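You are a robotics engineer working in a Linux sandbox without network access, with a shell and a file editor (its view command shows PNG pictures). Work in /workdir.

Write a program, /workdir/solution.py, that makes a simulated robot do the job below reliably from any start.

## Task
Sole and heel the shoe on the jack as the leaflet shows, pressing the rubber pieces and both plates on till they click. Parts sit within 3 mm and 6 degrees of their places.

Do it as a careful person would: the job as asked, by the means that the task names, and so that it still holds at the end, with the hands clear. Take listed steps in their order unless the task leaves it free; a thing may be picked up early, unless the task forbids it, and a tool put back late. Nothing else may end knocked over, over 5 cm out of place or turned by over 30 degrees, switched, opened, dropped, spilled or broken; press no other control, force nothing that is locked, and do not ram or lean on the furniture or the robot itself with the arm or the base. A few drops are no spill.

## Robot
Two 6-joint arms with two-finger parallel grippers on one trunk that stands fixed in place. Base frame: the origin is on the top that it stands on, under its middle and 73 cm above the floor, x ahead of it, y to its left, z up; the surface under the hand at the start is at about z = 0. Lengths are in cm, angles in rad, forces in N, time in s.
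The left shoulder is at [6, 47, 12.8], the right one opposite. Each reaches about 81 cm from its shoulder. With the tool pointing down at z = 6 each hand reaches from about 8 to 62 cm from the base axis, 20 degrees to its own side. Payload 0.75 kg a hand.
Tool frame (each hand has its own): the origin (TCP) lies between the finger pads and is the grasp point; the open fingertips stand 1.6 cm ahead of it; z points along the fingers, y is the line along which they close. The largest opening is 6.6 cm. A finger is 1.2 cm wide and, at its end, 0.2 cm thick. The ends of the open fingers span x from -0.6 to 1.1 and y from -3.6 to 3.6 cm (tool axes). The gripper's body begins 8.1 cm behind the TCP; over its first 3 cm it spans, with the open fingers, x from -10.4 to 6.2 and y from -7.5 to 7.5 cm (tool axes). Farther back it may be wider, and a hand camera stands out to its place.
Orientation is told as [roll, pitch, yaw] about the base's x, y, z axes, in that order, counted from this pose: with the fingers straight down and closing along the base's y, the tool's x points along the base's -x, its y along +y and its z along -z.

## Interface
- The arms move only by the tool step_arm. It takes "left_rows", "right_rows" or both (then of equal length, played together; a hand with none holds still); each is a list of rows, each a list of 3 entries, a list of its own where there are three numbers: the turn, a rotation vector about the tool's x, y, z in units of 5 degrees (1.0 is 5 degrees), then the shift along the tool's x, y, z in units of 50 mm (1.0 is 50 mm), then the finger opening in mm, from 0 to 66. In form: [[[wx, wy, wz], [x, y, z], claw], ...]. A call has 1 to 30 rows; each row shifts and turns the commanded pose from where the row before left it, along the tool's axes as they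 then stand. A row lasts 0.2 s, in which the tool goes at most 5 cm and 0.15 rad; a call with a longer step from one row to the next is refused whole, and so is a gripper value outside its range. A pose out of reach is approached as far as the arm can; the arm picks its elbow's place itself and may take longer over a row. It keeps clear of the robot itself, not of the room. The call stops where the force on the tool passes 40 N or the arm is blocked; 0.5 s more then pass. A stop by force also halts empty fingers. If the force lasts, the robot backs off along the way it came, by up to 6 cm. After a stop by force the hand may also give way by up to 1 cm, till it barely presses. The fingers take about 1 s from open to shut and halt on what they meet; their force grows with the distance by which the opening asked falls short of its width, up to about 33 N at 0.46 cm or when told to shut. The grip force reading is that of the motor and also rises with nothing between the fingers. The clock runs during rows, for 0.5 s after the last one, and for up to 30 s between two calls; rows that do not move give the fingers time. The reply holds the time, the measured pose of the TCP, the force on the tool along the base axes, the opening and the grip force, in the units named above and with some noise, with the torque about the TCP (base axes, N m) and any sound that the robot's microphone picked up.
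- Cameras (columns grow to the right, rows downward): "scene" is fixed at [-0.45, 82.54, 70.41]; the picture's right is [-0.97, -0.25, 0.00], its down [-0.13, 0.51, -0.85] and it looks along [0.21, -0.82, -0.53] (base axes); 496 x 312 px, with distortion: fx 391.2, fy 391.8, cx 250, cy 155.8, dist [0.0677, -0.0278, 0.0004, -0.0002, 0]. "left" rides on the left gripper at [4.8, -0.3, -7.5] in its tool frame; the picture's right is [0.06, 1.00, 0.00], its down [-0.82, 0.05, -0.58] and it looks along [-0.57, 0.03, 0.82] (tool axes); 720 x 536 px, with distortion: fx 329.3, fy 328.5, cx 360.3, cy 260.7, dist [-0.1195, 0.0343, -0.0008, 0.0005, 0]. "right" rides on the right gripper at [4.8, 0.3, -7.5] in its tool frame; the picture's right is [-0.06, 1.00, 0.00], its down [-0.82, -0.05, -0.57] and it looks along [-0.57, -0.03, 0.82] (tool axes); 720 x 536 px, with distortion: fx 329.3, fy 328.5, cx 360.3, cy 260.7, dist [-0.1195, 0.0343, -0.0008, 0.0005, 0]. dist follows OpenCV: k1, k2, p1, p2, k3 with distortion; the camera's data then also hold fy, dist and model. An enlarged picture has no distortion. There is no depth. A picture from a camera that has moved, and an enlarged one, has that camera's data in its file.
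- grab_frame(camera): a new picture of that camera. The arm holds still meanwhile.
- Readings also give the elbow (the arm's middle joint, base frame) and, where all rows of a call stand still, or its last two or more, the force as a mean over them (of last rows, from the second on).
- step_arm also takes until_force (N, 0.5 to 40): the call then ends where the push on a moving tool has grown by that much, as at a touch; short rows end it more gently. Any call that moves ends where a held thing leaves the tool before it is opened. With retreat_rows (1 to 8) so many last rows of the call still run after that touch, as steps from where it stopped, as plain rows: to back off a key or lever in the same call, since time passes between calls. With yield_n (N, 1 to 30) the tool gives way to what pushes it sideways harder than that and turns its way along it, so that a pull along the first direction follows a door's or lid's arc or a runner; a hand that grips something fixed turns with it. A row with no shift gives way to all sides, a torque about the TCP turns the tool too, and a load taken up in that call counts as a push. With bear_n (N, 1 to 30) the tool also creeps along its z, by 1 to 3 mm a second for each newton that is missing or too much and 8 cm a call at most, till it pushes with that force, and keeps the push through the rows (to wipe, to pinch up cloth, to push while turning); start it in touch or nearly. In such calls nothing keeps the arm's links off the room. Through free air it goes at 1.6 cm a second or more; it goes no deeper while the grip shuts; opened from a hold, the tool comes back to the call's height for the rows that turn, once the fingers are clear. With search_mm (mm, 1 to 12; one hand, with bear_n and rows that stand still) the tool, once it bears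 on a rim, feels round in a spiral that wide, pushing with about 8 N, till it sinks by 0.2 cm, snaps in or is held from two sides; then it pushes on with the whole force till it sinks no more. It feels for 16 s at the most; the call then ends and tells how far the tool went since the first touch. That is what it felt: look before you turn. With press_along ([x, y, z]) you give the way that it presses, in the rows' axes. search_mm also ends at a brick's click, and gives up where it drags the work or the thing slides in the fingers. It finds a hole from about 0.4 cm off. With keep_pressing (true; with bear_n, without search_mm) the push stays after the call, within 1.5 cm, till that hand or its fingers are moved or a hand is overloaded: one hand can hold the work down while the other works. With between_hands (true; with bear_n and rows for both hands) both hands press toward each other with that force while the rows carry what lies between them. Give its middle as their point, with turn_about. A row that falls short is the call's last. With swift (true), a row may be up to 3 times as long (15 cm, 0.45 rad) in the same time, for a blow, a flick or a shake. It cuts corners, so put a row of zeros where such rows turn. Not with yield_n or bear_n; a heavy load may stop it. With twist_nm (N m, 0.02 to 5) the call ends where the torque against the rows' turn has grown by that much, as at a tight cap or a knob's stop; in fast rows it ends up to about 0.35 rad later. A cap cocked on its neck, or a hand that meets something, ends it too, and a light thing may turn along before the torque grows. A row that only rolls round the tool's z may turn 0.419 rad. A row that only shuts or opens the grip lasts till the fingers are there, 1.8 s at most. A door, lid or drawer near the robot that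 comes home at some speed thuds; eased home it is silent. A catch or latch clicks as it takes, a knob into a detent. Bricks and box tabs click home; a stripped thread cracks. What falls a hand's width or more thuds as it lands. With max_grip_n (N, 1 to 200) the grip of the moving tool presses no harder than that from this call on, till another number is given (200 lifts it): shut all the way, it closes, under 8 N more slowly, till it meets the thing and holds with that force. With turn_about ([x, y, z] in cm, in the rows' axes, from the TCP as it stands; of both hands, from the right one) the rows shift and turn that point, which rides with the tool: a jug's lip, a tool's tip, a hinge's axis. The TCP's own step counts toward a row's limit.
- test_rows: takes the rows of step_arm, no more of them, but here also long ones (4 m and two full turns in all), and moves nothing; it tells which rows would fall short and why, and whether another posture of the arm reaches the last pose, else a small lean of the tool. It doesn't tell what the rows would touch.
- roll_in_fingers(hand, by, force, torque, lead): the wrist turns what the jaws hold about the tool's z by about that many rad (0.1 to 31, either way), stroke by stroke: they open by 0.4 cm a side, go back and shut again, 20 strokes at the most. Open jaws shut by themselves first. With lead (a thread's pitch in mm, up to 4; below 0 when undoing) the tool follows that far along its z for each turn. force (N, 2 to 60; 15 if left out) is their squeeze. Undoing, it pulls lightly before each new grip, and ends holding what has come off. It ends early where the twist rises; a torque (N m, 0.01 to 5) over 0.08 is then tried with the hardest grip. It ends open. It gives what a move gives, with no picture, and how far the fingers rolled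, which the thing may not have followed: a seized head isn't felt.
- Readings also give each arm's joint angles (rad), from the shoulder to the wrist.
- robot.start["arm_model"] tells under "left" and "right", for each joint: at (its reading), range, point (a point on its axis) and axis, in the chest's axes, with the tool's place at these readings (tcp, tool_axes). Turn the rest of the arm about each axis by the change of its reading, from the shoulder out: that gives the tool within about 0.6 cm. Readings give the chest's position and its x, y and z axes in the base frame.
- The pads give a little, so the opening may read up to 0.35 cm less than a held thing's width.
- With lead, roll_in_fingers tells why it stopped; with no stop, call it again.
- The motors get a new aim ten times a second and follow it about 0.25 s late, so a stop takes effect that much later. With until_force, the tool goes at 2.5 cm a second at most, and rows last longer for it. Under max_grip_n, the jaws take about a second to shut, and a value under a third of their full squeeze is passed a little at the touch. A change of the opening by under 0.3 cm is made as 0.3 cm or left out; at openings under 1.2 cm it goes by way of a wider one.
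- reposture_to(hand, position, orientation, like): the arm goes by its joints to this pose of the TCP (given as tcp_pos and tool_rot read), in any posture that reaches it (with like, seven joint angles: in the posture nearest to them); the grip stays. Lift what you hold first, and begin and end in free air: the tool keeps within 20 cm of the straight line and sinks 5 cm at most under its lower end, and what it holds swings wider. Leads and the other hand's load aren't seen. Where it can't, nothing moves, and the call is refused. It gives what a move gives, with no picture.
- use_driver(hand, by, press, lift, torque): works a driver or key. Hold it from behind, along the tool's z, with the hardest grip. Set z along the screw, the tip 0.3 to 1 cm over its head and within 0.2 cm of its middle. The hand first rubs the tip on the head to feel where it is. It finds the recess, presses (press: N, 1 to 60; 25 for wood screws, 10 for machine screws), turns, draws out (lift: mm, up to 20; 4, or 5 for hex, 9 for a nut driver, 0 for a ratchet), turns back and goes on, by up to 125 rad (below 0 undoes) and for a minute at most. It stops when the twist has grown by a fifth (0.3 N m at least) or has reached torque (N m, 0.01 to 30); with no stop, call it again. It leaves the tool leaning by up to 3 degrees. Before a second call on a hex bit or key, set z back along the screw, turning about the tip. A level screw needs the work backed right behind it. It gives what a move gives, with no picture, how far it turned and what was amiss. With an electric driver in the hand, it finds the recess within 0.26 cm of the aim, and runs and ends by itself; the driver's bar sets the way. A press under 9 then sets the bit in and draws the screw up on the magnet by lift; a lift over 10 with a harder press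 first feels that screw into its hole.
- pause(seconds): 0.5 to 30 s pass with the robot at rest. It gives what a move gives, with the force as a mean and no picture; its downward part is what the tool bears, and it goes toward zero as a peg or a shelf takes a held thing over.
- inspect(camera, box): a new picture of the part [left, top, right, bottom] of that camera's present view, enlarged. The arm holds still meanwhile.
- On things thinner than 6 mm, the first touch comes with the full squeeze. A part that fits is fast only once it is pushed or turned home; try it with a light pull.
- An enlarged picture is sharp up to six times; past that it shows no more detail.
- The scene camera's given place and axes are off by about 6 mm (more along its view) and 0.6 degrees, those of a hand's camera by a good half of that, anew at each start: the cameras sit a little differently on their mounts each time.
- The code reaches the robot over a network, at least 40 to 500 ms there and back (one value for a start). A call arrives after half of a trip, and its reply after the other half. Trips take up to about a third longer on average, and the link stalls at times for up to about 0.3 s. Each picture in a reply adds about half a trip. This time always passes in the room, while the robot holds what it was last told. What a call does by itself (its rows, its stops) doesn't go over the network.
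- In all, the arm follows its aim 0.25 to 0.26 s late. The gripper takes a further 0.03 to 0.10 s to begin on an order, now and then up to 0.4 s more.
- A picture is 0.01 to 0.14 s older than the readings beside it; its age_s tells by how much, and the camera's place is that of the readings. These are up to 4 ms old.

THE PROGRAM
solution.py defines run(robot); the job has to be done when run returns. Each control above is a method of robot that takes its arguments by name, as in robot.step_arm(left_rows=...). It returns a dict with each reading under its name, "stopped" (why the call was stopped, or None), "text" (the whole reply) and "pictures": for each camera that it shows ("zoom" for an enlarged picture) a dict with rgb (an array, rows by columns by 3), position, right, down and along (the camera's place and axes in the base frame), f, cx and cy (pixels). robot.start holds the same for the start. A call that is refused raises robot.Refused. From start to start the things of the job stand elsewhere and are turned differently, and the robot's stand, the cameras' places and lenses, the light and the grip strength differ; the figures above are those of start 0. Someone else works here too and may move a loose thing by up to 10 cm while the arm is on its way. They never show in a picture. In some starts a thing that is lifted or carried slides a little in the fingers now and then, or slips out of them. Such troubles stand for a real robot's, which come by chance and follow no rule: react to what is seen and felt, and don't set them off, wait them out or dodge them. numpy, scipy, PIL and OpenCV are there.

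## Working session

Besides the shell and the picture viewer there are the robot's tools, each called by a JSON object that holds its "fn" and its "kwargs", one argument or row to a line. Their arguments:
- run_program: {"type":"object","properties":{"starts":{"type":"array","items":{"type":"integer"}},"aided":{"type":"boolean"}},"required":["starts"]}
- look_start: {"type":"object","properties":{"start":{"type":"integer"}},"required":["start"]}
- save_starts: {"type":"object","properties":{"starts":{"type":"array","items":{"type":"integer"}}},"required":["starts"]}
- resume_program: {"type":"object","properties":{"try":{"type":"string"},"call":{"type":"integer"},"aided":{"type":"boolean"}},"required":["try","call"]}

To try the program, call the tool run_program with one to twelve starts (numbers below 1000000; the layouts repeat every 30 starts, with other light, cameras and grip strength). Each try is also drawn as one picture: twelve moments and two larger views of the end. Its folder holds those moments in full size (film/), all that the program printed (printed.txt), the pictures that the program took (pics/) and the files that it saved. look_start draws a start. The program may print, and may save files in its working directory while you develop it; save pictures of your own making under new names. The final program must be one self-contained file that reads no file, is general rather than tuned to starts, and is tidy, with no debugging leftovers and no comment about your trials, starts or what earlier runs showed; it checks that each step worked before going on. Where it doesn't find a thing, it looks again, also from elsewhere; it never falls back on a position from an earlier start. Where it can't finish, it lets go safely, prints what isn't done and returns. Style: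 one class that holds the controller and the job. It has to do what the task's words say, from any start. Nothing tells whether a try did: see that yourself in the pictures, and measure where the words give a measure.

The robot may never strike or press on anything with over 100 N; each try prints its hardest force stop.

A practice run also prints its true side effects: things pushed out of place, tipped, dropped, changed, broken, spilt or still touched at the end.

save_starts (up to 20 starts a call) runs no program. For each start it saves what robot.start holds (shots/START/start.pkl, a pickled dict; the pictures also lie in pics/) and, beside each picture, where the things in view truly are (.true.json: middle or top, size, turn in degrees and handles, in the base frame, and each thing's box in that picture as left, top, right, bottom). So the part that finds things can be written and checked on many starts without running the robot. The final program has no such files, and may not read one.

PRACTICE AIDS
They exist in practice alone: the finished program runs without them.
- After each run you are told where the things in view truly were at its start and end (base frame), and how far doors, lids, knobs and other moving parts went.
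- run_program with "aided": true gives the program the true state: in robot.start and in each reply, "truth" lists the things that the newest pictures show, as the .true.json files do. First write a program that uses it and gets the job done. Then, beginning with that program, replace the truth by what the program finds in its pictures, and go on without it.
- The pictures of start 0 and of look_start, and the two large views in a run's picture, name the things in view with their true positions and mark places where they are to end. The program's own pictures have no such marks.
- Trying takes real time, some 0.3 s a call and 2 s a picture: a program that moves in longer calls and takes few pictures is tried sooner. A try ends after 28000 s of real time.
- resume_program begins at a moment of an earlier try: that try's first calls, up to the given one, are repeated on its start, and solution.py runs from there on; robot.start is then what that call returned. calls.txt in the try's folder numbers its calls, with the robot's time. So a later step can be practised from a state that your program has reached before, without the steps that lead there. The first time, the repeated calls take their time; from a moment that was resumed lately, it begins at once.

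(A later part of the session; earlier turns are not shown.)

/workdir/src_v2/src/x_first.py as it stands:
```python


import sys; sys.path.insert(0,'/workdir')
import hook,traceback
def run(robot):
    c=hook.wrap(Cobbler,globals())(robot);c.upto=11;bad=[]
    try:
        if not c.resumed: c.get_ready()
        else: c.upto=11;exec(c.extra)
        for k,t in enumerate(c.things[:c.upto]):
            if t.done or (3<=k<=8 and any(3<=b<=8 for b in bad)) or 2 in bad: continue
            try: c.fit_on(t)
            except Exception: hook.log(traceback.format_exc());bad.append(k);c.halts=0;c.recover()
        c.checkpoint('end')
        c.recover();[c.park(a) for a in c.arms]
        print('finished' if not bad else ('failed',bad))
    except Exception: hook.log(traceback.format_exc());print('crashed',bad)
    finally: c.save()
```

```bash
cd /workdir; sed -n 1,420p src/e_job2.py
```

```text
    def forget(self, thing):
        """A thing is not, or no longer, where it was thought to be."""
        self.hints = [hint for hint in self.hints if hint.part.name != thing.part.name
                      or norm(hint.pose[:2, 3] - thing.pose[:2, 3]) > 2.5]
        thing.last, thing.pose, thing.view = thing.pose, None, None

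    def look_at(self, target, distance, aslant=0.0):
        """Bring the camera of whichever hand gets there to look at a point; gives that arm, or None."""
        for arm in self.arms if target[1] > 0 else self.arms[::-1]:
            if self.go_look(arm, target, distance, None, aslant):
                return arm
        return None

    def seek_on_shoe(self, thing):
        """Look whether a thing that was lost over the shoe lies on it."""
        part, seat = thing.part, self.shoe @ self.seat_of(thing.part)
        arm = self.look_at(seat[:3, 3], 14 + part.size, 0.25)
        if arm is not None:
            view = self.photo(arm, carry(seat, part.rim + 5 * unit(part.rim * [1, 1, 0])))
            guesses = [(seat, 1.5), (shift(z=1.0) @ seat, 5.0), (shift(*thing.last[:2, 3] - seat[:2, 3], 2.2) @ seat, 5.0)]
            best = max((recognise(view, part, guess, half) for guess, half in guesses), key=lambda result: result.merit)
            self.say("on shoe", view.n, "merit %.2f colour %.2f" % (best.merit, best.colour), (inv(seat) @ best.pose)[:3, 3])
            # The bare shoe has the outsole's shape and colour, but it shows the shank.
            shank = judge(view, SHANK, self.shoe @ SHANK.seat, [0.01] * 3 + [0.2] * 3, 0.3)
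            bare = part is OUTSOLE and shank.colour > 0.3 and under(part, best.pose, [shank.pose[:3, 3]])[0]
            if best.merit > 0.55 and best.colour > 0.3 and best.pose[2, 3] > seat[2, 3] - 2 and not bare:
                absorb(thing, view, best)

    def seek(self, thing):
        """Look for a thing until there is a hint of it: about where it last was, all over, and under the outsole."""
        if thing.pose is not None:
            return
        spots = [tuple(inv(frame)[:2, 3]) for frame, _ in self.furniture["boards"]] + SPOTS[6:] + SPOTS[:6]
        if thing.last is not None:
            x, y, z = thing.last[:3, 3]
            if z > SEAT_HEIGHT - 2 and gaps(self.furniture["shoe"], np.array([[x, y, SEAT_HEIGHT]]))[0] < 4:
                self.seek_on_shoe(thing)
                x, y, _ = carry(self.shoe, carry(inv(self.shoe), (x, y, 0)) * [1, 0, 0])
                near = [carry(shift(x, y) @ turn(z=turn_of(self.shoe)[2]), (0, side, 0))[:2] for side in (12, -11)]
            else:
                near = [(x, y)]
            spots = near + sorted(spots, key=lambda spot: norm(np.subtract(spot, (x, y))))
        for spot in spots:
            if thing.pose is not None:
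                return
            self.survey([np.add(spot, [(0, 0), (3, -4), (-2, 4)][self.searches])])
        if thing.pose is None:
            self.searches += 1
            outsole = self.things[LEAFLET_ORDER.index(OUTSOLE)]
            if self.searches == 1 and outsole.pose is not None and not outsole.done:
                self.move(outsole, True)
            raise Halt(f"the {thing.part.name} was not found")

    def examine(self, arm, thing, half):
        """Measure a loose thing from where the hand is; false if it is not seen there."""
        part = thing.part
        around = carry(thing.pose, part.rim + half * unit(part.rim * [1, 1, 0]))
        view = self.photo(arm, around) if thing.pose[2, 3] > SEAT_HEIGHT - 3 else self.table_view(arm, around)
        result = recognise(view, part, thing.pose, half)
        self.say("examine", view.n, part.name, "merit %.2f sup %.2f seen %.2f" % (result.merit, result.support, result.seen), result.pose[:3, 3], "slant %.1f" % np.degrees(slant(result.pose)))
        if result.merit > 0.45:
            absorb(thing, view, result)
            thing.support = result.support
        return result.merit > 0.45

    # ------------------------------------------------------------------------ planning how to hold a thing

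    def seat_of(self, part):
        """A part's place in the shoe frame; one with pegs follows the layer that has the holes for them."""
        if not part.pegs:
            return part.seat
        base, _ = footing(self.layers, part)
        return base.pose @ inv(base.part.seat) @ part.seat

    def above_ground(self, points):
        return gaps([TABLE] + self.furniture["boards"], points).min()

    def efforts(self, holds, pose, among, costs=0.0, blocks=None, inertia=0.0, every=False):
        """What each hold of a part at this pose costs each arm on top of some costs; infinite where it cannot be had.

        Only the holds marked in among are looked at. Given blocks, the room for the hand counts too:
        for every hold, or just until the cheapest is known. inertia is the cost of moving the joints there.
        """
        tools = pose @ holds.tool
        costs = np.where(among & (tools[:, 2, 2] < -0.55), costs, np.full((2, 1), np.inf))
        for arm, row in zip(self.arms, costs):
            left = np.isfinite(row)
            if left.any():
                q, above = (self.joints_for(arm, shift(z=height) @ tools[left]) for height in (0, 3))
                possible = in_range(q, 0.08) & in_range(above, 0.06)
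                row[left] += np.where(possible, strain(above) + inertia * norm(above - arm.q, axis=1), np.inf)
        least = np.inf
        for side, k in sorted(np.argwhere(np.isfinite(costs)), key=lambda at: costs[tuple(at)]) if blocks else ():
            if costs[side, k] > least and not every:
                break
            arm, opening = self.arms[side], min(holds.width[k] + 1.0, OPEN)
            sunk = max(-self.above_ground(fingertips(tools[k], opening)), 0)
            way = [pose @ holds.gate[k] @ shift(z=-4), shift(z=0.45 + sunk) @ tools[k]]
            way += [shift(z=0.45 + sunk) @ pose @ holds.gate[k]] * bool((holds.gate[k] != holds.tool[k]).any())
            room = min(self.clearance(arm, self.joints_for(arm, tool), blocks, opening, slack=0.8) for tool in way)
            costs[side, k] += 2 * max(1.2 - room, 0) + sunk if room > 0.85 else np.inf
            least = min(least, costs[side, k])
        return costs

    def waysides(self, thing, blocks):
        """Places to put a thing down: its pose when let go, its pose at rest, and whether it is dragged there.

        A thing that lies on its side or face is let go at such a slant that it falls the right way up.
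        """
        part = thing.part
        body = np.vstack([part.rim[::4], part.inner])
        hindrance = min(gaps(blocks, carry(shift(z=0.6) @ thing.pose, body)).min(), 0.0)
        for distance, way in itertools.product((2.5, 5), np.arange(8) * np.pi / 4):
            pose = shift(distance * np.cos(way), distance * np.sin(way)) @ thing.pose
            if part is OUTSOLE and gaps(blocks, carry(shift(z=0.6) @ pose, body)).min() >= hindrance:
                yield pose, pose, True
        slants = [np.eye(4)]
        if min(slant(thing.pose @ twin) for twin in part.twins) > 1.1:
            slants = [turn(*sign * np.array(axis)) for axis in ((0.95, 0), (1.3, 0), (0, 1.3)) for sign in (1, -1)]
        lowered = [shift(z=-carry(lie, np.vstack([part.rim, part.feet]))[:, 2].min()) @ lie
                   for lie in [part.topples @ part.lies[0]] + [lean @ part.lies[0] for lean in slants]]
        others = [entry for entry in blocks if entry is not TABLE]
        for x, y, yaw in itertools.product(range(13, 48, 4), range(-40, 41, 4), np.arange(12) * np.pi / 6):
            place = shift(x, y) @ turn(z=yaw)
            points = carry(place @ lowered[0], body)
            if points[:, 0].min() > 7 and gaps(others, points).min() > 1.2 + 2 * (len(slants) > 1):
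                for lie, twin in itertools.product(lowered[1:], part.twins[:2]):
                    yield place @ lie @ twin, place @ lowered[0], False

    def plan(self, thing, aside=False):
        """The best arm and hold to bring a thing to its seat, or else to a place on the way; None if there is none.

        With aside, the thing is only to be got out of the way.
        """
        part, holds = thing.part, thing.holds
        others = self.standing(thing)
        blocks = [TABLE] + others
        start = self.efforts(holds, thing.pose, holds.up @ thing.pose[2, :3] > 0.55, holds.cost, blocks, 0.04, True)
        if np.isinf(start).all():
            return None
        seats = [self.seat_of(part) @ twin for twin in part.twins]
        ends = np.array([self.efforts(holds, self.shoe @ seat, holds.firm & (holds.up @ seat[2, :3] > 0.9),
                                      blocks=blocks, every=True) for seat in seats])

        def choice(costs, **more):
            side, k = np.unravel_index(costs.argmin(), costs.shape)
            return Record(arm=self.arms[side], tool=holds.tool[k], gate=holds.gate[k], width=holds.width[k],
                          up=holds.up[k], cost=costs.min(), **more)

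        best = min((choice(start + end, seat=seat) for seat, end in zip(seats, ends)), key=lambda plan: plan.cost)
        best.cost = np.inf if aside else best.cost
        onward = holds.cost + ends.min(axis=0)

        def by_way_of(release, rest, dragged, blocks=None):
            first = self.efforts(holds, release, holds.firm | dragged, start, blocks)
            second = self.efforts(holds, rest, holds.up @ rest[2, :3] > 0.55, onward, blocks).min()
            cramped = 0.1 * max(9 - gaps(others, rest[None, :3, 3] + [0, 0, 12])[0], 0)
            return choice(0.5 * first + second + DETOUR + cramped + 0.005 * norm(rest[:3, 3] - thing.pose[:3, 3]),
                          seat=None, goal=release, dragged=dragged)

        if best.cost > DETOUR + 0.3:
            ways = [way for way in self.waysides(thing, blocks) if not aside or norm(way[1][:3, 3] - thing.pose[:3, 3]) > 12]
            for least, k in sorted((by_way_of(*way).cost, k) for k, way in enumerate(ways))[:150]:
                if least > best.cost - 0.1:
                    break
                best = min(best, by_way_of(*ways[k], blocks), key=lambda plan: plan.cost)
        return best if np.isfinite(best.cost) else None

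    # ------------------------------------------------------------------------ taking a thing

    def approach(self, thing, aside):
        """Hover over a thing and measure it from two sides; gives the plan to take it, or None."""
        plan = self.plan(thing, aside)
        if plan is None:
            arm = self.look_at(thing.pose[:3, 3], 14 + thing.part.size, 0.3)
            if arm is not None and self.examine(arm, thing, 2.5):
                plan = self.plan(thing, aside)
            elif aside or all(other.part is not OUTSOLE for other in self.neighbours(thing)):
                self.forget(thing)
                raise Halt(f"the {thing.part.name} is not where it was")
        for _ in range(3):
            if plan is None:
                break
            arm, before = plan.arm, thing.pose @ plan.tool
            self.say("plan", thing.part.name, arm.name, "cost %.2f" % plan.cost, "tilt %.0f" % np.degrees(np.arccos(-(plan.up @ plan.tool[:3, 2]))), plan.tool[:3, 3], "w %.2f" % plan.width, "" if plan.seat is not None else ("via", plan.goal[:3, 3], plan.dragged))
            self.park(self.other(arm))
            arm.opening = OPEN
            blocks, seen = self.blocks(arm), 0
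            for side in (2.2, -2.2):
                for share, back in ((1, 5), (1, 8), (0, 5), (0, 8)):
                    q = self.joints_for(arm, before @ shift(0, side * share, -back))
                    if in_range(q) and self.clearance(arm, q, blocks, OPEN) > 1.0:
                        self.travel(arm, q)
                        seen += self.examine(arm, thing, 1.0 if seen else 2.5)
                        break
            if not seen:
                self.forget(thing)
                raise Halt(f"the {thing.part.name} is not where it was")
            plan = self.plan(thing, aside)
            if plan is not None and plan.arm is arm and norm(turn_of(inv(before) @ thing.pose @ plan.tool)) < 0.6:
                break
        return plan

    def neighbours(self, thing):
        """The loose things that lie on or against this one, the nearest first."""
        rim = carry(thing.pose, thing.part.rim[::3])
        shares = [(under(other.part, other.pose, rim, 1.0).mean(), other) for other in self.things
                  if other is not thing and other.pose is not None and not other.done]
        return [other for share, other in sorted(shares, key=lambda entry: -entry[0]) if share > 0.1]

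    def look_again(self, arm, thing):
        """Measure a thing once more from close over it."""
        before = thing.pose
        if not self.examine(arm, thing, 1.0) or departure(thing.part, thing.pose, before) > 1.5:
            raise Halt(f"the {thing.part.name} has moved")
        thing.pose = min((thing.pose @ twin for twin in thing.part.twins), key=lambda pose: norm(pose - before))

    def feel_face(self, thing, plan):
        """Touch a plate with the shut fingertips, since pictures tell the height of shiny things poorly."""
        arm, opening = plan.arm, plan.arm.opening
        face = thing.pose @ shift(*(thing.part.thick - thing.part.bite) * plan.up) @ plan.tool
        arm.opening = 0.0
        self.settle(arm, shift(z=0.7) @ face, face[:3, 3], [0.03] * 3 + [0.1, 0.1, 0.2], 3)
        self.grip(arm, 0.0)
        height = thing.pose[2, 3] + self.feel(arm, face)
        self.glide(arm, shift(z=1.1) @ face)
        self.grip(arm, opening)
        self.look_again(arm, thing)
        self.say("felt", "%.3f" % (height - thing.pose[2, 3]))
        thing.pose = as_felt(thing.view, thing.pose, height - thing.pose[2, 3])

    def straddle(self, thing, plan):
        """Bring the open fingers down on both sides of a thing: well past its edge, or else onto the ground."""
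        arm, part = plan.arm, thing.part
        ground = self.above_ground(fingertips(thing.pose @ plan.tool, arm.opening))
        grounded = ground < part.bite + 0.35
        if part.shiny and part.press and plan.seat is not None and not grounded:
            self.feel_face(thing, plan)
        tool, gate = thing.pose @ plan.tool, thing.pose @ plan.gate
        pivot, up = gate[:3, 3], thing.pose[:3, :3] @ plan.up
        self.settle(arm, shift(*(part.thick + 0.4) * up) @ gate, pivot, [0.015] * 3 + [0.08, 0.08, 0.3])
        if part.gates:
            if self.lower(arm, gate, True) > part.thick - part.bite:
                raise Halt(f"the fingers came down on the {part.name}")
            self.glide(arm, tool, 0.6, rest=1, learn=False)
            self.settle(arm, tool, pivot, [0.04] * 3 + [0.25, 0.25, 0.15], 3)
        if grounded:
            deep = shift(z=-0.15 - 0.4 * self.give(arm) - max(ground, 0)) @ tool
        else:
            deep = tool @ shift(z=thing.deeper if plan.seat is not None else 0.55)
        if self.lower(arm, deep, not grounded) < -0.12:
            self.settle(arm, deep, pivot, [0.03] * 3 + [0.15, 0.15, 0.08], 2)
        self.say("at part", "ground %.2f" % ground, twist_between(self.tool(arm), tool, pivot), arm.force)
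        if self.tool(arm)[2, 3] > deep[2, 3] + 0.12:
            self.relax(arm)
        if grounded and part.press:
            thing.pose = as_felt(thing.view, thing.pose, self.tool(arm)[2, 3] - tool[2, 3] + part.bite)

    def pick(self, thing, plan):
        arm, part = plan.arm, thing.part
        arm.opening = min(plan.width + 1.0, OPEN)
        self.travel(arm, self.joints_for(arm, thing.pose @ shift(*(part.thick + 1.0) * plan.up) @ plan.gate))
        self.look_again(arm, thing)
        self.straddle(thing, plan)
        tool, thing.view = self.tool(arm), None
        self.grip(arm, 0.0, max_grip_n=part.squeeze)
        self.say("gripped", arm.gap, plan.width, twist_between(self.tool(arm), tool, tool[:3, 3]), arm.force)
        if not max(plan.width * (1 - 0.25 * part.soft) - 0.6, 0.1) < arm.gap < plan.width + 0.35:
            raise Halt(f"the fingers missed the {part.name}")
        # The closing fingers centre the part and set its sides along their pads.
        pinch = inv(tool) @ thing.pose @ plan.tool
        pinch = shift(pinch[0, 3], 0, pinch[2, 3]) @ turn(y=turn_of(pinch)[1])
        arm.held = Record(thing=thing, part=part, pose=pinch @ inv(plan.tool), width=plan.width, gap=arm.gap,
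                          origin=thing.pose, taken=self.tool(arm), gauge=None)
        self.forget(thing)
        lift = 1.0 if plan.seat is None and plan.dragged else 3.3
        rim = carry(thing.last, part.rim)
        nearest = tower_gaps(arm.side, rim).argmin()
        away = unit((rim[nearest] - shoulder(arm.side)) * [1, 1, 0]) * np.clip(1.5 - tower_gaps(arm.side, rim)[nearest], 0, lift)
        self.glide(arm, shift(*lift * unit(thing.last[:3, :3] @ plan.up + [0, 0, 1]) + away) @ self.tool(arm))

    def nudges(self, thing):
        """Ways to turn a thing, or to draw it along the ground, under the fingertips so that it can be taken."""
        part, holds = thing.part, thing.holds
        others = self.standing(thing)
        blocks = [TABLE] + others
        pose = min((thing.pose @ flip for flip in half_turns(part.thick, 0)), key=slant)
        touches = touches_at((0, 0, part.thick), np.arange(-0.8, 0.81, 0.2), part.rim)
        first = self.efforts(touches, pose, True, touches.cost, blocks, every=True)
        body = np.vstack([part.rim[::3] + [0, 0, part.thick], part.inner])
        hindrance = min(gaps(others, carry(pose, body)).min(), 0.2)
        slides = [(0, 0)]
        if self.above_ground(carry(pose, part.rim)) < 0.6:
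            slides += [(far * np.cos(way), far * np.sin(way)) for far in (4, 8, 12) for way in np.arange(8) * np.pi / 4]
        for (x, y), angle in itertools.product(slides, (0, -0.45, 0.45, -0.8, 0.8, -1.2, 1.2)):
            twist = np.r_[0, 0, angle, x, y, 0]
            moves = [twisted(np.eye(4), share * twist, pose[:3, 3]) for share in (1, 0.7, 0.35)]
            if not twist.any() or min(gaps(others, carry(move @ pose, body)).min() for move in moves) < hindrance:
                continue
            full, partly = (self.efforts(holds, move @ thing.pose, holds.up @ thing.pose[2, :3] > 0.55, holds.cost, blocks).min()
                            for move in moves[:2])
            tools = pose @ touches.tool
            turning = np.abs([self.joints_for(arm, moves[0] @ tools) - self.joints_for(arm, tools) for arm in self.arms])
            costs = np.where(turning.max(axis=2) < 2.0, first + full + 0.3 * min(partly, 6), np.inf)
            for move in moves[::2]:
                costs = costs + self.efforts(touches, move @ pose, np.isfinite(costs), touches.cost, blocks, every=True)
            side, k = np.unravel_index(costs.argmin(), costs.shape)
            if np.isfinite(costs.min()):
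                yield Record(cost=costs.min() + 0.3 * abs(angle) + 0.05 * np.hypot(x, y), twist=twist, arm=self.arms[side],
                             tool=inv(thing.pose) @ pose @ touches.tool[k], opening=touches.width[k] + 1.0)

    def nudge(self, thing):
        """Shift a thing that cannot be taken as it lies; gives the arm that did it."""
        stroke = min(self.nudges(thing), key=lambda way: way.cost, default=None)
        if stroke is None:
            raise Halt(f"there is no hold on the {thing.part.name}")
        arm = stroke.arm
        self.say("nudge", arm.name, stroke.twist, "cost %.2f opening %.1f" % (stroke.cost, stroke.opening), stroke.tool[:3, 2])
        self.park(self.other(arm))
        arm.opening = OPEN
        self.travel(arm, self.joints_for(arm, shift(z=2.0) @ thing.pose @ stroke.tool))
        self.look_again(arm, thing)
        tool, middle = thing.pose @ stroke.tool, thing.pose[:3, 3]
        self.grip(arm, stroke.opening)
        self.settle(arm, shift(z=0.7) @ tool, middle, [0.02] * 3 + [0.15, 0.15, 0.3], 4)
        pressed = shift(z=self.feel(arm, tool) - 1.2 * self.give(arm)) @ tool
        self.follow(arm, [self.joints_for(arm, twisted(pressed, share * stroke.twist, middle))
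                          for share in np.linspace(0, 1, 12)], 0.5, rest=1, learn=False)
        self.say("   nudged", twist_between(tool, self.tool(arm), middle), arm.force)
        thing.pose, thing.view = twisted(thing.pose, stroke.twist, middle), None
        self.glide(arm, shift(z=3) @ self.tool(arm), learn=False)
        return arm

    def put_down(self, arm, tool, dragged=False):
        """Set the held thing on the table, with the tool at this pose."""
        if dragged:
            self.glide(arm, shift(z=1.0) @ tool)
        else:
            self.travel(arm, self.joints_for(arm, shift(z=2.5) @ tool))
        self.lower(arm, shift(z=0.1) @ tool)

    def let_go(self, arm):
        opening = arm.held.width + 0.55
        thing = self.lose(arm)
        thing.pose = thing.last
        self.grip(arm, opening, max_grip_n=200)
        self.glide(arm, shift(z=1.5) @ self.tool(arm), 1.5)
        arm.opening = OPEN
        self.glide(arm, shift(z=2.5) @ self.tool(arm), 2.0)

    # ------------------------------------------------------------------------ setting it on the shoe

    def check_hold(self, view):
        """Measure how the held part sits in the fingers, where it may have slid or drooped."""
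        arm, held = view.arm, view.arm.held
        own = Record(**{**vars(view), "pose": arm.mount})
        shape = squeezed(held.part, min((arm.gap + 0.09) / held.width, 1.0)) if held.part.soft else held.part
        depth, enough, margin = (0.04, 0.78, 0.07) if held.gauge is None else (0.004, 0.62, 0.15)
        best = judge(own, shape, held.pose, [0.008, 0.08, 0.03, 0.15, 0.03, depth], 0.15)
        if best.support < enough:
            spread, step = [0.02, 0.06, 0.05, 0.3, 0.05, 0.15], 0.6 / max(held.part.size, 3)
            moves = [turn(y=droop) for droop in np.arange(-0.75, 0.76, min(step, 0.1))]
            moves += [shift(x, 0, z) @ turn(y=droop) for x, z, droop in itertools.product(
                np.arange(-1.2, 1.3, 0.3), (0, 0.3, 0.6), (-step, 0, step))]
            fits = [judge(own, shape, move @ held.pose, spread, 0.25) for move in moves]
            other = max(fits, key=lambda result: result.support * min(result.seen, 0.15))
            other = polish(own, shape, other, spread) if other.merit > 0 else other
            if other.support > best.support + margin:
                best, held.gauge = other, None
        self.say("hold", view.n, "sup %.2f seen %.2f" % (best.support, best.seen), twist_between(held.pose, best.pose, np.zeros(3)), held.gauge)
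        if best.support < 0.45:
            raise Halt(f"the {held.part.name} cannot be made out in the fingers")
        held.pose = best.pose

    def check_shoe(self, view, part, leeway):
        """Measure the shoe by the layer that a part is to rest on; false if too little of that is seen.

        The layer has play on the pins, so where those are in sight they tell how it lies on them.
        """
        base, model = footing(self.layers, part)
        gauged = view.arm.held is not None and view.arm.held.gauge is not None
        spread = [0.002, 0.002, 0.05 * leeway, leeway, leeway, 0.003 if gauged else leeway]
        result = fit(view, model, upright(self.shoe) @ base.pose, spread, 0.1 + 0.6 * leeway)
        self.say("shoe", view.n, "sup %.2f seen %.2f" % (result.support, result.seen), twist_between(self.shoe @ base.pose, result.pose, carry(self.shoe, part.seat[:3, 3])))
        if result.support < 0.55 or result.seen < 0.15:
            return False
        shoe = result.pose @ inv(base.pose)
        if base.part is not SHOE and not part.pegs:
            middle = part.places.mean(axis=0)
            guess = shift(*carry(shoe, middle) - carry(self.shoe, middle)) @ self.shoe
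            pins = fit(view, pins_for(part), guess, [0.0005] * 3 + [0.05, 0.05, 0.005], 0.15)
            self.say("   pins", "sup %.2f seen %.2f" % (pins.support, pins.seen), twist_between(shoe, pins.pose, carry(shoe, middle)))
            if pins.support > 0.6 and pins.seen > 0.7:
                shoe, base.pose = pins.pose, inv(pins.pose) @ result.pose
        self.shoe = shoe
        return True

    def photo_of_seat(self, arm, seat):
        """A picture of the held part and its seat, by which the hold is measured."""
        part = arm.held.part
        place = carry(self.shoe @ seat, part.rim + 2.0 * unit(part.rim * [1, 1, 0]))
        view = self.photo(arm, np.vstack([place, carry(self.tool(arm) @ arm.held.pose, part.rim)]))
        self.check_hold(view)
        hide_part(view, part, view.tool @ arm.held.pose)
        return view

    def look_out(self, arm, seat):
        """Measure the held part and the shoe from where the one does not hide the other, then move over the seat."""
        part, blocks, found = arm.held.part, self.blocks(arm), []
        base, model = footing(self.layers, part)
        shape = sketch(pins=pins_for(part).pins, pieces=[(model, base.pose)])
        points, _, weight = edges(shape, seat[:3, 3] + [0, 0, 12], 300.0)
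        weight = weight * np.exp(-np.square(norm(points - seat[:3, 3], axis=1) / (2 + part.size)))
        for x, y, z in itertools.product((-6, -3, 0, 3, 6), (-7, -3.5, 0, 3.5, 7), (0, 3)):
            tool = self.shoe @ shift(x, y, part.entry + 1.7 + z) @ seat @ inv(arm.held.pose)
            q = self.joints_for(arm, tool)
            if in_range(q, 0.03):
                seen = in_sight(self.imagine(arm, tool), carry(self.shoe, points)) @ weight / weight.sum()
                found.append((0.035 * norm([x, y, z]) - seen, q))
        postures = (q for _, q in sorted(found, key=lambda entry: entry[0])
```

```bash
cd /workdir; sed -n 420,750p src/e_job2.py; cat src/x_first.py; cat hook.py; cat ed.py
```

```text
        postures = (q for _, q in sorted(found, key=lambda entry: entry[0])
                    if self.clearance(arm, q, blocks, held=arm.held) > 1.0)
        for q in itertools.islice(postures, 4):
            self.travel(arm, q)
            if self.check_shoe(self.photo_of_seat(arm, seat), part, 0.3):
                self.glide(arm, self.over(arm, seat, part.entry + 1.4), 2.5)
                return
        raise Halt("the shoe was not seen")

    def over(self, arm, seat, height):
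        """The tool's pose that brings the held part so high over a seat."""
        tool = self.shoe @ shift(z=height) @ seat @ inv(arm.held.pose)
        if not in_range(self.joints_for(arm, tool), -0.03):
            raise Halt(f"the {arm.held.part.name} cannot be brought to its place as it is held")
        return tool

    def hover(self, arm, seat, height):
        """Bring the held part over a seat, and measure both again until the part has stopped sliding."""
        for _ in range(3):
            self.glide(arm, self.over(arm, seat, height), rest=2)
            before = arm.held.pose
            self.check_shoe(self.photo_of_seat(arm, seat), arm.held.part, 0.04)
            if departure(arm.held.part, arm.held.pose, before) < 0.4:
                return

    def drop_in(self, arm, seat):
        """Hold a part just over its hollow, true to a fraction of a millimetre."""
        part = arm.held.part
        self.look_out(arm, seat)
        self.hover(arm, seat, part.thick + 0.5)
        tips = carry(seat @ inv(arm.held.pose), [(-0.5, 0, 0), (0.5, 0, 0)])
        height = 0.1 + max(part.thick, (rise(tips[:, 0]) - tips[:, 2]).max())
        miss = self.settle(arm, self.over(arm, seat, height), carry(self.shoe, seat[:3, 3]),
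                           [0.02, 0.02, 0.04 / part.size, 0.035, 0.035, 0.08])
        self.say("drop", height, miss)

    def overhang(self, arm):
        """How far the fingertips reach under the held part."""
        tips = fingertips(inv(arm.held.pose), arm.gap)
        return (arm.held.part.height(tips[:, 0]) - tips[:, 2]).max()

    def touch_down(self, arm, seat, aside):
        """Lower the held part, a little aside of its seat, past where its pins or pegs engage or until they stop it.

        Gives how far each of them then is from where it belongs, and the picture that told this.
        """
        part, trial = arm.held.part, shift(*aside) @ seat
        places = carry(seat @ inv(part.seat), part.places)
        pivot = carry(self.shoe, places.mean(axis=0) + [0, 0, part.entry])
        above = self.over(arm, trial, part.entry + 1.3)
        if norm((above - self.tool(arm))[:2, 3]) > 0.15:
            self.glide(arm, above, learn=False)
        self.hover(arm, trial, part.entry + 0.45)
        for _ in range(3):
            miss = self.settle(arm, self.over(arm, trial, part.entry + 0.3), pivot,
                               [0.02, 0.02, 0.004 if part is OUTSOLE else 0.02, 0.05, 0.05, 0.15], 6)
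            if self.lower(arm, self.over(arm, trial, part.entry - 0.7)) < 0.95:
                break
        view = self.photo_of_seat(arm, seat)
        left = carry(inv(self.shoe) @ view.tool @ arm.held.pose @ inv(seat), places) - places
        self.say("thread", np.array(aside), "miss %.1f entry %.2f oh %.2f" % (miss, part.entry, self.overhang(arm)), left.ravel(), arm.force)
        return left, view

    def gauge(self, view, heights):
        """Put the hold and the shoe right by the heights at which the held part is stopped beside its place."""
        held = view.arm.held
        pose = view.tool @ held.pose
        half = as_felt(view, pose, (held.part.entry - heights.mean()) / 2) @ inv(pose)
        held.pose, self.shoe = inv(view.tool) @ half @ pose, inv(half) @ self.shoe
        held.gauge = heights - heights.mean() + held.part.entry

    def thread(self, arm, seat):
        """Set the held part onto its pins, or its pegs into their holes, trying the likeliest place after each miss.

        A part that goes in only a little way is first stood beside them, to gauge the height at which it is stopped.
        """
        held, part = arm.held, arm.held.part
        odds, drift = (1 + np.square(ASIDES / 0.15).sum(axis=1)) ** -2, np.zeros(2)
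        for attempt in range(12):
            if attempt == 6 and self.overhang(arm) > part.entry - 0.2:
                break
            if attempt % 6 == 0:
                held.gauge = None
                self.look_out(arm, seat)
            gauging = bool(part.press) and held.gauge is None
            aim = ASIDES[gaussian_filter(odds.reshape(21, 21), 1.5).argmax()] + [0.5 * gauging, 0]
            left, view = self.touch_down(arm, seat, aim - drift)
            place, heights = left[:, :2].mean(axis=0), left[:, 2]
            gain = (part.entry - 0.09 if held.gauge is None else held.gauge) - heights
            if part.press and self.clicked or not gauging and gain.mean() > 0.11 and gain.min() > 0.05:
                if not part.press:
                    self.slide_down(arm, shift(*place / 2) @ seat)
                return self.relax(arm)
            drift += 0.5 * np.clip(place - aim, -0.2, 0.2)
            if gauging:
                self.gauge(view, heights)
            elif part.press and gain.mean() < -0.18:
                held.gauge = None
            else:
                odds *= 1 - 0.9 * np.exp(-(norm(ASIDES - place, axis=1) / 0.11) ** 4)
            self.glide(arm, shift(z=1.0) @ self.tool(arm), learn=False)
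        held.thing.deeper = max(held.thing.deeper - max(self.overhang(arm) - part.entry + 0.3, 0), -0.12)
        raise Halt(f"the {part.name} did not go onto its pins")

    def slide_down(self, arm, seat):
        """Lower a part along its pins as far as the fingertips leave room; the outsole meets two more on the way."""
        if arm.held.part is OUTSOLE:
            self.glide(arm, self.over(arm, seat, 1.5), learn=False)
            self.photo_of_seat(arm, seat)
            self.settle(arm, self.over(arm, seat, 1.35), carry(self.shoe, OUTSOLE.places.mean(axis=0)),
                        [0.02, 0.01, 0.003, 0.1, 0.1, 0.2], 4)
        self.lower(arm, self.over(arm, seat, max(self.overhang(arm), 0.1)))

    # ------------------------------------------------------------------------ making it sit

    def astray(self, thing):
        """How far a thing is from its seat."""
        return departure(thing.part, thing.pose, self.shoe @ self.seat_of(thing.part))

    def inspect_seat(self, arm, thing):
        """Measure how a part lies at its seat, against the shoe in the same picture."""
        part, seat = thing.part, self.shoe @ self.seat_of(thing.part)
        view = self.photo(arm, carry(seat, part.rim + 2.5 * unit(part.rim * [1, 1, 0])))
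        spread = [0.02] * 3 + [0.25, 0.25, 0.1]
        shape = Record(**{**vars(part), "thick": 0.0}) if part.sunk else part
        top = shift(z=part.thick - shape.thick)
        result = polish(view, shape, judge(view, shape, seat @ top, spread, 0.3), spread)
        self.say("seat", view.n, part.name, "sup %.2f merit %.2f colour %.2f" % (result.support, result.merit, result.colour))
        if result.support < 0.55 or result.colour < (0.3 if part.sunk else 0.15):
            self.forget(thing)
            raise Halt(f"the {part.name} is not in its seat")
        pose = result.pose @ inv(top)
        thing.pose, thing.view = as_felt(view, pose, max(seat[2, 3] - pose[2, 3], 0)), None
        hide_part(view, part, thing.pose)
        self.check_shoe(view, part, 0.15)
        self.say("   lies", twist_between(self.shoe @ self.seat_of(part), thing.pose, seat[:3, 3]), "astray %.2f" % self.astray(thing))

    def poise(self, thing, touches):
        """Bring the best placed hand over a part in its seat, and look at the part from there.

        touches are sets of holds that correspond one by one. Gives the arm and, for each set,
        the tool's pose in the shoe frame.
        """
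        seat = self.seat_of(thing.part)
        blocks = [TABLE] + self.standing(thing)
        costs = sum(self.efforts(holds, self.shoe @ seat, holds.up[:, 2] > 0.8, holds.cost, blocks, 0.15, True)
                    for holds in touches)
        side, k = np.unravel_index(costs.argmin(), costs.shape)
        if np.isinf(costs.min()):
            raise Halt(f"the {thing.part.name} cannot be reached in its seat")
        arm, tools = self.arms[side], [seat @ holds.tool[k] for holds in touches]
        self.say("poise", arm.name, "cost %.2f" % costs.min(), tools[0][:3, 2])
        self.park(self.other(arm))
        arm.opening = OPEN
        self.travel(arm, self.joints_for(arm, self.shoe @ shift(z=3.0) @ tools[0]))
        self.inspect_seat(arm, thing)
        return arm, tools

    def comb(self, thing):
        """Shut the fingers gently just over a seated part's face, which pushes home an edge that stands proud.

        Where they catch the part by both sides, they ease it toward its middle. True once they pass freely.
        """
        part = thing.part
        touches = [holds_of(part, [line], part.thick + 0.14, np.arange(-0.48, 0.5, 0.12)) for line in part.combs]
        arm, tools = self.poise(thing, touches)
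        opening, free = min(touches[0].width[0] + 1.6, OPEN), 0
        for tool in itertools.islice(itertools.cycle(tools), 8):
            arm.opening = opening
            self.glide(arm, self.shoe @ shift(z=0.9) @ tool, 1.5, rest=1)
            self.glide(arm, self.shoe @ shift(z=0.1) @ tool, rest=1)
            miss = self.settle(arm, self.shoe @ tool, carry(self.shoe, tool[:3, 3]), [0.012, 0.04, 0.03, 0.1, 0.1, 0.05], 5)
            self.grip(arm, 0.0, max_grip_n=5)
            free = free + 1 if arm.gap < 0.5 else 0
            self.say("comb", "miss %.1f gap" % miss, arm.gap, twist_between(self.shoe @ tool, self.tool(arm), carry(self.shoe, tool[:3, 3])))
            if not free and part.sunk:
                inward = 0.25 * np.sign(part.seat[0, 3] - tool[0, 3])
                self.glide(arm, self.shoe @ shift(inward, 0, part.slope(tool[0, 3] - part.seat[0, 3]) * inward) @ tool,
                           sway=SWAY, rest=1, learn=False)
            self.grip(arm, opening if not free else arm.gap + 1.0, max_grip_n=200)
            self.glide(arm, shift(z=0.9) @ self.tool(arm), 1.5)
            if free == len(tools):
                break
        arm.opening = OPEN
        self.glide(arm, shift(z=2.2) @ self.tool(arm), 2.0)
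        self.inspect_seat(arm, thing)
        return free == len(tools)

    def press(self, thing):
        """Press a part with the shut fingertips, harder step by step and at one spot after another; true if it clicks."""
        part = thing.part
        touches = [touches_at((*spot - part.seat[:2, 3], part.thick), np.arange(-0.24, 0.25, 0.12)) for spot in part.press]
        arm, tools = self.poise(thing, touches)
        self.grip(arm, 0.0)
        for tool, deepest in zip(self.shoe @ tools, (3.0, 4.2, 4.2)):
            self.glide(arm, shift(z=0.9) @ tool, rest=1)
            self.settle(arm, shift(z=0.8) @ tool, tool[:3, 3], [0.03] * 3 + [0.12, 0.12, 0.3])
            for depth in np.arange(0.2, deepest + 0.1, 0.4):
                moved = self.glide(arm, shift(z=-depth) @ tool, 0.4, learn=False)
                self.say("press", depth, twist_between(tool, self.tool(arm), tool[:3, 3]), arm.force)
                if self.clicked or not moved or norm(self.tool(arm)[:2, 3] - tool[:2, 3]) > 0.8:
                    break
            self.glide(arm, shift(z=1.5) @ tool, 1.5, learn=False)
            if self.clicked:
                break
        arm.opening = OPEN
        self.glide(arm, shift(z=2.0) @ self.tool(arm), 2.0)
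        if not self.clicked:
            self.inspect_seat(arm, thing)
        return self.clicked

    def make_fast(self, arm, thing):
        """Finish a part that lies at its seat; true if it then sits as it should."""
        part = thing.part
        if part.press:
            return self.clicked or self.press(thing)
        if part.sunk:
            return self.comb(thing)
        if arm is not None:
            self.inspect_seat(arm, thing)
        if part.combs and self.astray(thing) > 0.35:
            self.comb(thing)
        return self.astray(thing) <= 0.35

    # ------------------------------------------------------------------------ the job

    def move(self, thing, aside=False):
        """Bring a thing one stage on: to its seat, to where it can be better taken, or out of the way.

        Where another thing lies on it, that one is moved instead. Gives the arm that did it.
        """
        plan = self.approach(thing, aside)
        if not aside and (plan is None or thing.support < 0.72) and thing.pose[2, 3] < SEAT_HEIGHT - 3:
            for other in self.neighbours(thing):
                return self.move(other, True)
        if plan is None:
            return self.nudge(thing)
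        # A hold that comes to nothing is less likely to be chosen the next time.
        thing.holds.cost += 0.2 * np.exp(-np.square(thing.holds.tool - plan.tool).sum(axis=(1, 2)))
        self.pick(thing, plan)
        if plan.seat is None:
            self.put_down(plan.arm, plan.goal @ plan.tool, plan.dragged)
        else:
            (self.drop_in if thing.part.sunk else self.thread)(plan.arm, plan.seat)
        self.let_go(plan.arm)
        return plan.arm

    def recover(self):
        """After a halt: put back what is still held, open the hands and lift them clear."""
        for arm in self.arms:
            try:
                if arm.held is not None:
                    self.glide(arm, shift(z=3) @ self.tool(arm))
                    back = arm.held.origin @ inv(arm.held.pose)
                    self.put_down(arm, back if in_range(self.joints_for(arm, back)) else arm.held.taken)
                    self.let_go(arm)
            except Halt as why:
                self.say("recover", why)
                if arm.held is not None:
                    self.lose(arm)
            try:
                if self.clearance(arm, arm.q, self.blocks(arm)) < 2.5:
                    self.grip(arm, arm.gap + 1.0 if arm.opening == 0 else arm.opening, max_grip_n=200)
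                    self.glide(arm, shift(z=3) @ self.tool(arm))
                self.grip(arm, OPEN, max_grip_n=200)
            except Halt as why:
                self.say("recover", why)

    def fit_on(self, thing):
        """Bring a thing to its seat and make it sit, going again from wherever a mishap leaves it."""
        part, unseated = thing.part, False
        trouble = f"the {part.name} could not be brought to its seat"
        self.clicked, self.searches = False, 0
        for _ in range(16):
            try:
                if part.press and self.clicked:
                    break
                self.seek(thing)
                arm = None
                if unseated or self.astray(thing) > 1.2:
                    arm, unseated = self.move(thing), False
                if self.astray(thing) <= 1.2:
                    if self.make_fast(arm, thing):
                        break
                    unseated = not part.sunk
                    raise Halt(f"the {part.name} does not sit")
            except Halt as why:
                self.say("HALT", why)
                trouble = str(why)
                self.recover()
                if self.searches > 2:
                    raise
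        else:
            raise Halt(trouble)
        seat = self.seat_of(part)
        thing.done, thing.pose = True, self.shoe @ seat
        if not part.sunk:
            self.layers.append(Record(part=part, pose=seat))

    def get_ready(self):
        for step in (self.find_shoe, self.learn_arms, self.find_leaflet, self.find_boards):
            for tries_left in (2, 1, 0):
                try:
                    step()
                    break
                except Halt as why:
                    self.say("HALT", why)
                    if not tries_left:
                        raise
                    self.recover()

    def work(self):
        try:
            self.get_ready()
            for thing in self.things:
                self.fit_on(thing)
        except Halt as why:
            left = ", ".join(thing.part.name for thing in self.things if not thing.done)
            print(f"Stopped because {why}. Not fitted: {left}.")
        else:
            print("All parts are on the shoe, and the rubber pieces and plates have clicked.")
        self.recover()
        for arm in self.arms:
            try:
                self.park(arm)
            except Halt as why:
                print(f"Not parked: {why}.")


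import sys; sys.path.insert(0,'/workdir')
import hook,traceback,os,time,glob
def run(robot):
    c=hook.wrap(Cobbler,globals())(robot);bad=[]
    start=os.getcwd().split('_start')[1].split('_')[0]
    stamp=lambda:os.path.getmtime('/workdir/reload.txt')
    seen=[stamp()]
    def reload():
        if stamp()==seen[0]: return False
        seen[0]=stamp();G=globals()
        exec(compile(''.join(open(f).read() for f in sorted(glob.glob('/workdir/src/[c-e]_*.py'))),'reloaded','exec'),G)
        c.__class__=hook.wrap(G['Cobbler'],G)
        exec(open('/workdir/reload.txt').read(),G,dict(c=c,start=start,bad=bad));hook.log('RELOADED');return True
    order=[[int(x) for x in l.split()[1:]] for l in open('/workdir/order.txt') if l.split()[:1]==[start]] or [range(11)]
    try:
        c.get_ready()
        for k in order[0]:
            t=c.things[k]
            while not (t.done or (3<=k<=8 and any(3<=b<=8 for b in bad)) or 2 in bad or k in bad):
                reload()
                try: c.fit_on(t)
                except Exception:
                    hook.log(traceback.format_exc());c.halts=0;c.save();c.checkpoint('fail');hook.log('WAITING')
                    t0=time.time()
                    while stamp()==seen[0] and time.time()-t0<float(open('/workdir/wait.txt').read()): time.sleep(2)
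                    if not reload(): bad.append(k)
                    c.recover()
        c.checkpoint('end')
        c.recover();[c.park(a) for a in c.arms]
        print('finished' if not bad else ('failed',bad))
    except Exception: hook.log(traceback.format_exc());print('crashed',bad)
    finally: c.save()
"""dev only: logging wrapper around the solution's class"""
import pickle,time,numpy as np,cv2,os,json,traceback,sys
np.set_printoptions(precision=3,suppress=True,linewidth=200)
def log(*a):
    with open('log.txt','a') as f: print(*a,file=f)
def pack(view):
    d=dict(vars(view));a=d.pop('arm');d['armname']=a.name;d['gap']=a.gap;d['mount']=a.mount;d['table']=a.table;d['held']=None if a.held is None else (a.held.part.name,a.held.pose)
    d['image']=None;d['hidden']=None
    return d
class Spy:
    def __init__(s,robot): s._r=robot;s.calls=0;s.time=0;s.pic=None;s.truth=robot.start.get('truth');s.start=robot.start;s.Refused=robot.Refused;s.npic=0
    def __getattr__(s,n):
        f=getattr(s._r,n)
        def g(**k):
            s.calls+=1
            o=f(**k)
            s.time=o.get('time',s.time)
            if o.get('pictures'): s.pic=list(o['pictures'].values())[0];s.npic+=1
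            if o.get('truth'): s.truth=o['truth']
            extra=[l for l in o['text'].split('\n') if not l.startswith(('time','left_','right_','chest')) and 'joints allow' not in l]
            if extra and n not in('inspect','grab_frame'): log(f'   [{s.calls} t={s.time}]',n,extra)
            return o
        return g
def shared(G):
    return {**{f'p{k}':p for k,p in enumerate(G['LEAFLET_ORDER'])},'shoe':G['SHOE'],'board':G['BOARD']}
def patch(s,G):
    for t in s.things:
        t.holds=G['holds_of'](t.part,t.part.grips,t.part.bite)
        for k,v in dict(last=None,support=0.).items(): vars(t).setdefault(k,v)
    for a in s.arms: vars(a).setdefault('caution',.3)
    vars(s).setdefault('uncovered',False);vars(s).setdefault('clicked',False)
    if 'layers' not in vars(s):
        s.layers=[G['Record'](part=p,pose=m) for p,m in [(G['SHOE'],G['SHOE'].seat)]+s.placed if not p.sunk]
        s.sightings=[x for x in s.sightings if x.load==0]
        for x in s.sightings: x.side=x.arm.side
        s.say=lambda *a:None;s.calibrate();del s.say
        for t in s.things:
            if t.done: t.pose=s.shoe@t.part.seat
    if 'posts' not in s.furniture:
        B=s.furniture['boards'];s.furniture['boards']=[b for b in B if b[1][0]>10];s.furniture['posts']=[b for b in B if b[1][0]<10]
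def wrap(cls,G):
    class Dev(cls):
        def __init__(s,robot):
            s.views=[];s.t0=time.time();spy=Spy(robot)
            if 'left' in robot.start.get('pictures',{}) and robot.start['time']<.1: super().__init__(spy);s.resumed=False;return
            import glob
            tag=os.getcwd().split('_start')[1].split('_')[0];src=[l.split() for l in open('/workdir/resume.txt') if l.split()[0].split('_start')[1].split('_')[0]==tag][-1];s.extra=' '.join(src[2:])
            U=pickle.Unpickler(open(f'/workdir/runs/{src[0]}/ck_{src[1]}.pkl','rb'));S=shared(G)
            U.persistent_load=lambda k:S.get(k)
            d=U.load();spy.calls=d.pop('calls');vars(s).update(d);s.robot=spy;s.resumed=True
            patch(s,G)
            s.note(robot.start)
        def checkpoint(s,tag=''):
            s.note(s.robot.pause(seconds=.5)) if tag=='pause' else None
            d={k:v for k,v in vars(s).items() if k not in('robot','views','t0','assembly','resumed','extra')};d['calls']=s.robot.calls
            ids={id(v):k for k,v in shared(G).items()};ids.update({id(t.holds):'x' for t in s.things});keep={id(a.lens['rgb']) for a in s.arms}
            P=pickle.Pickler(open(f'ck_{s.robot.calls}.pkl','wb'))
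            P.persistent_id=lambda o:ids.get(id(o)) or ('x' if isinstance(o,np.ndarray) and o.size>100000 and id(o) not in keep else None)
            P.dump(d);s.say('CHECKPOINT',s.robot.calls,tag)
        halts=0;most=4
        def say(s,*a):
            log(f'[{s.robot.calls} t={s.robot.time:.0f} r={time.time()-s.t0:.0f}]',*a)
            s.halts=0 if a[0]=='CHECKPOINT' else s.halts+(a[0]=='HALT')
            if s.halts>s.most: raise RuntimeError('dev: too many halts')
        def photo(s,*a,**k):
            v=super().photo(*a,**k);v.n=len(s.views);v.rgb=s.robot.pic['rgb'];v.truth=s.robot.truth;v.call=s.robot.calls
            d=pack(v);d['shoe']=s.shoe;d['placed']=[([id(q) for q in G['LEAFLET_ORDER']].index(id(l.part)),l.pose) for l in s.layers[1:]];d['things']=[t.pose for t in s.things];s.views.append(d);return v
        def fit_on(s,thing):
            s.checkpoint(thing.part.name);return super().fit_on(thing)
        def save(s):
            st=dict(shoe=s.shoe,arms=[{k:v for k,v in vars(a).items() if k not in('held','local')} for a in s.arms],sightings=[{**vars(x),'arm':None} for x in s.sightings])
            pickle.dump((s.views,st),open('views.pkl','wb'))
    return Dev
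def sub(path,old,new,count=1):
    path='/workdir/src/'+path;s=open(path).read();assert s.count(old)>=1,(path,old);open(path,'w').write(s.replace(old,new,count))
def between(path,a,b,new):
    path='/workdir/src/'+path;s=open(path).read();i=s.index(a);j=s.index(b,i);open(path,'w').write(s[:i]+new+s[j:])
A,B,C,D,E,F='a_base.py','b_shapes.py','c_vision.py','d_control.py','e_job.py','e_job2.py'
```

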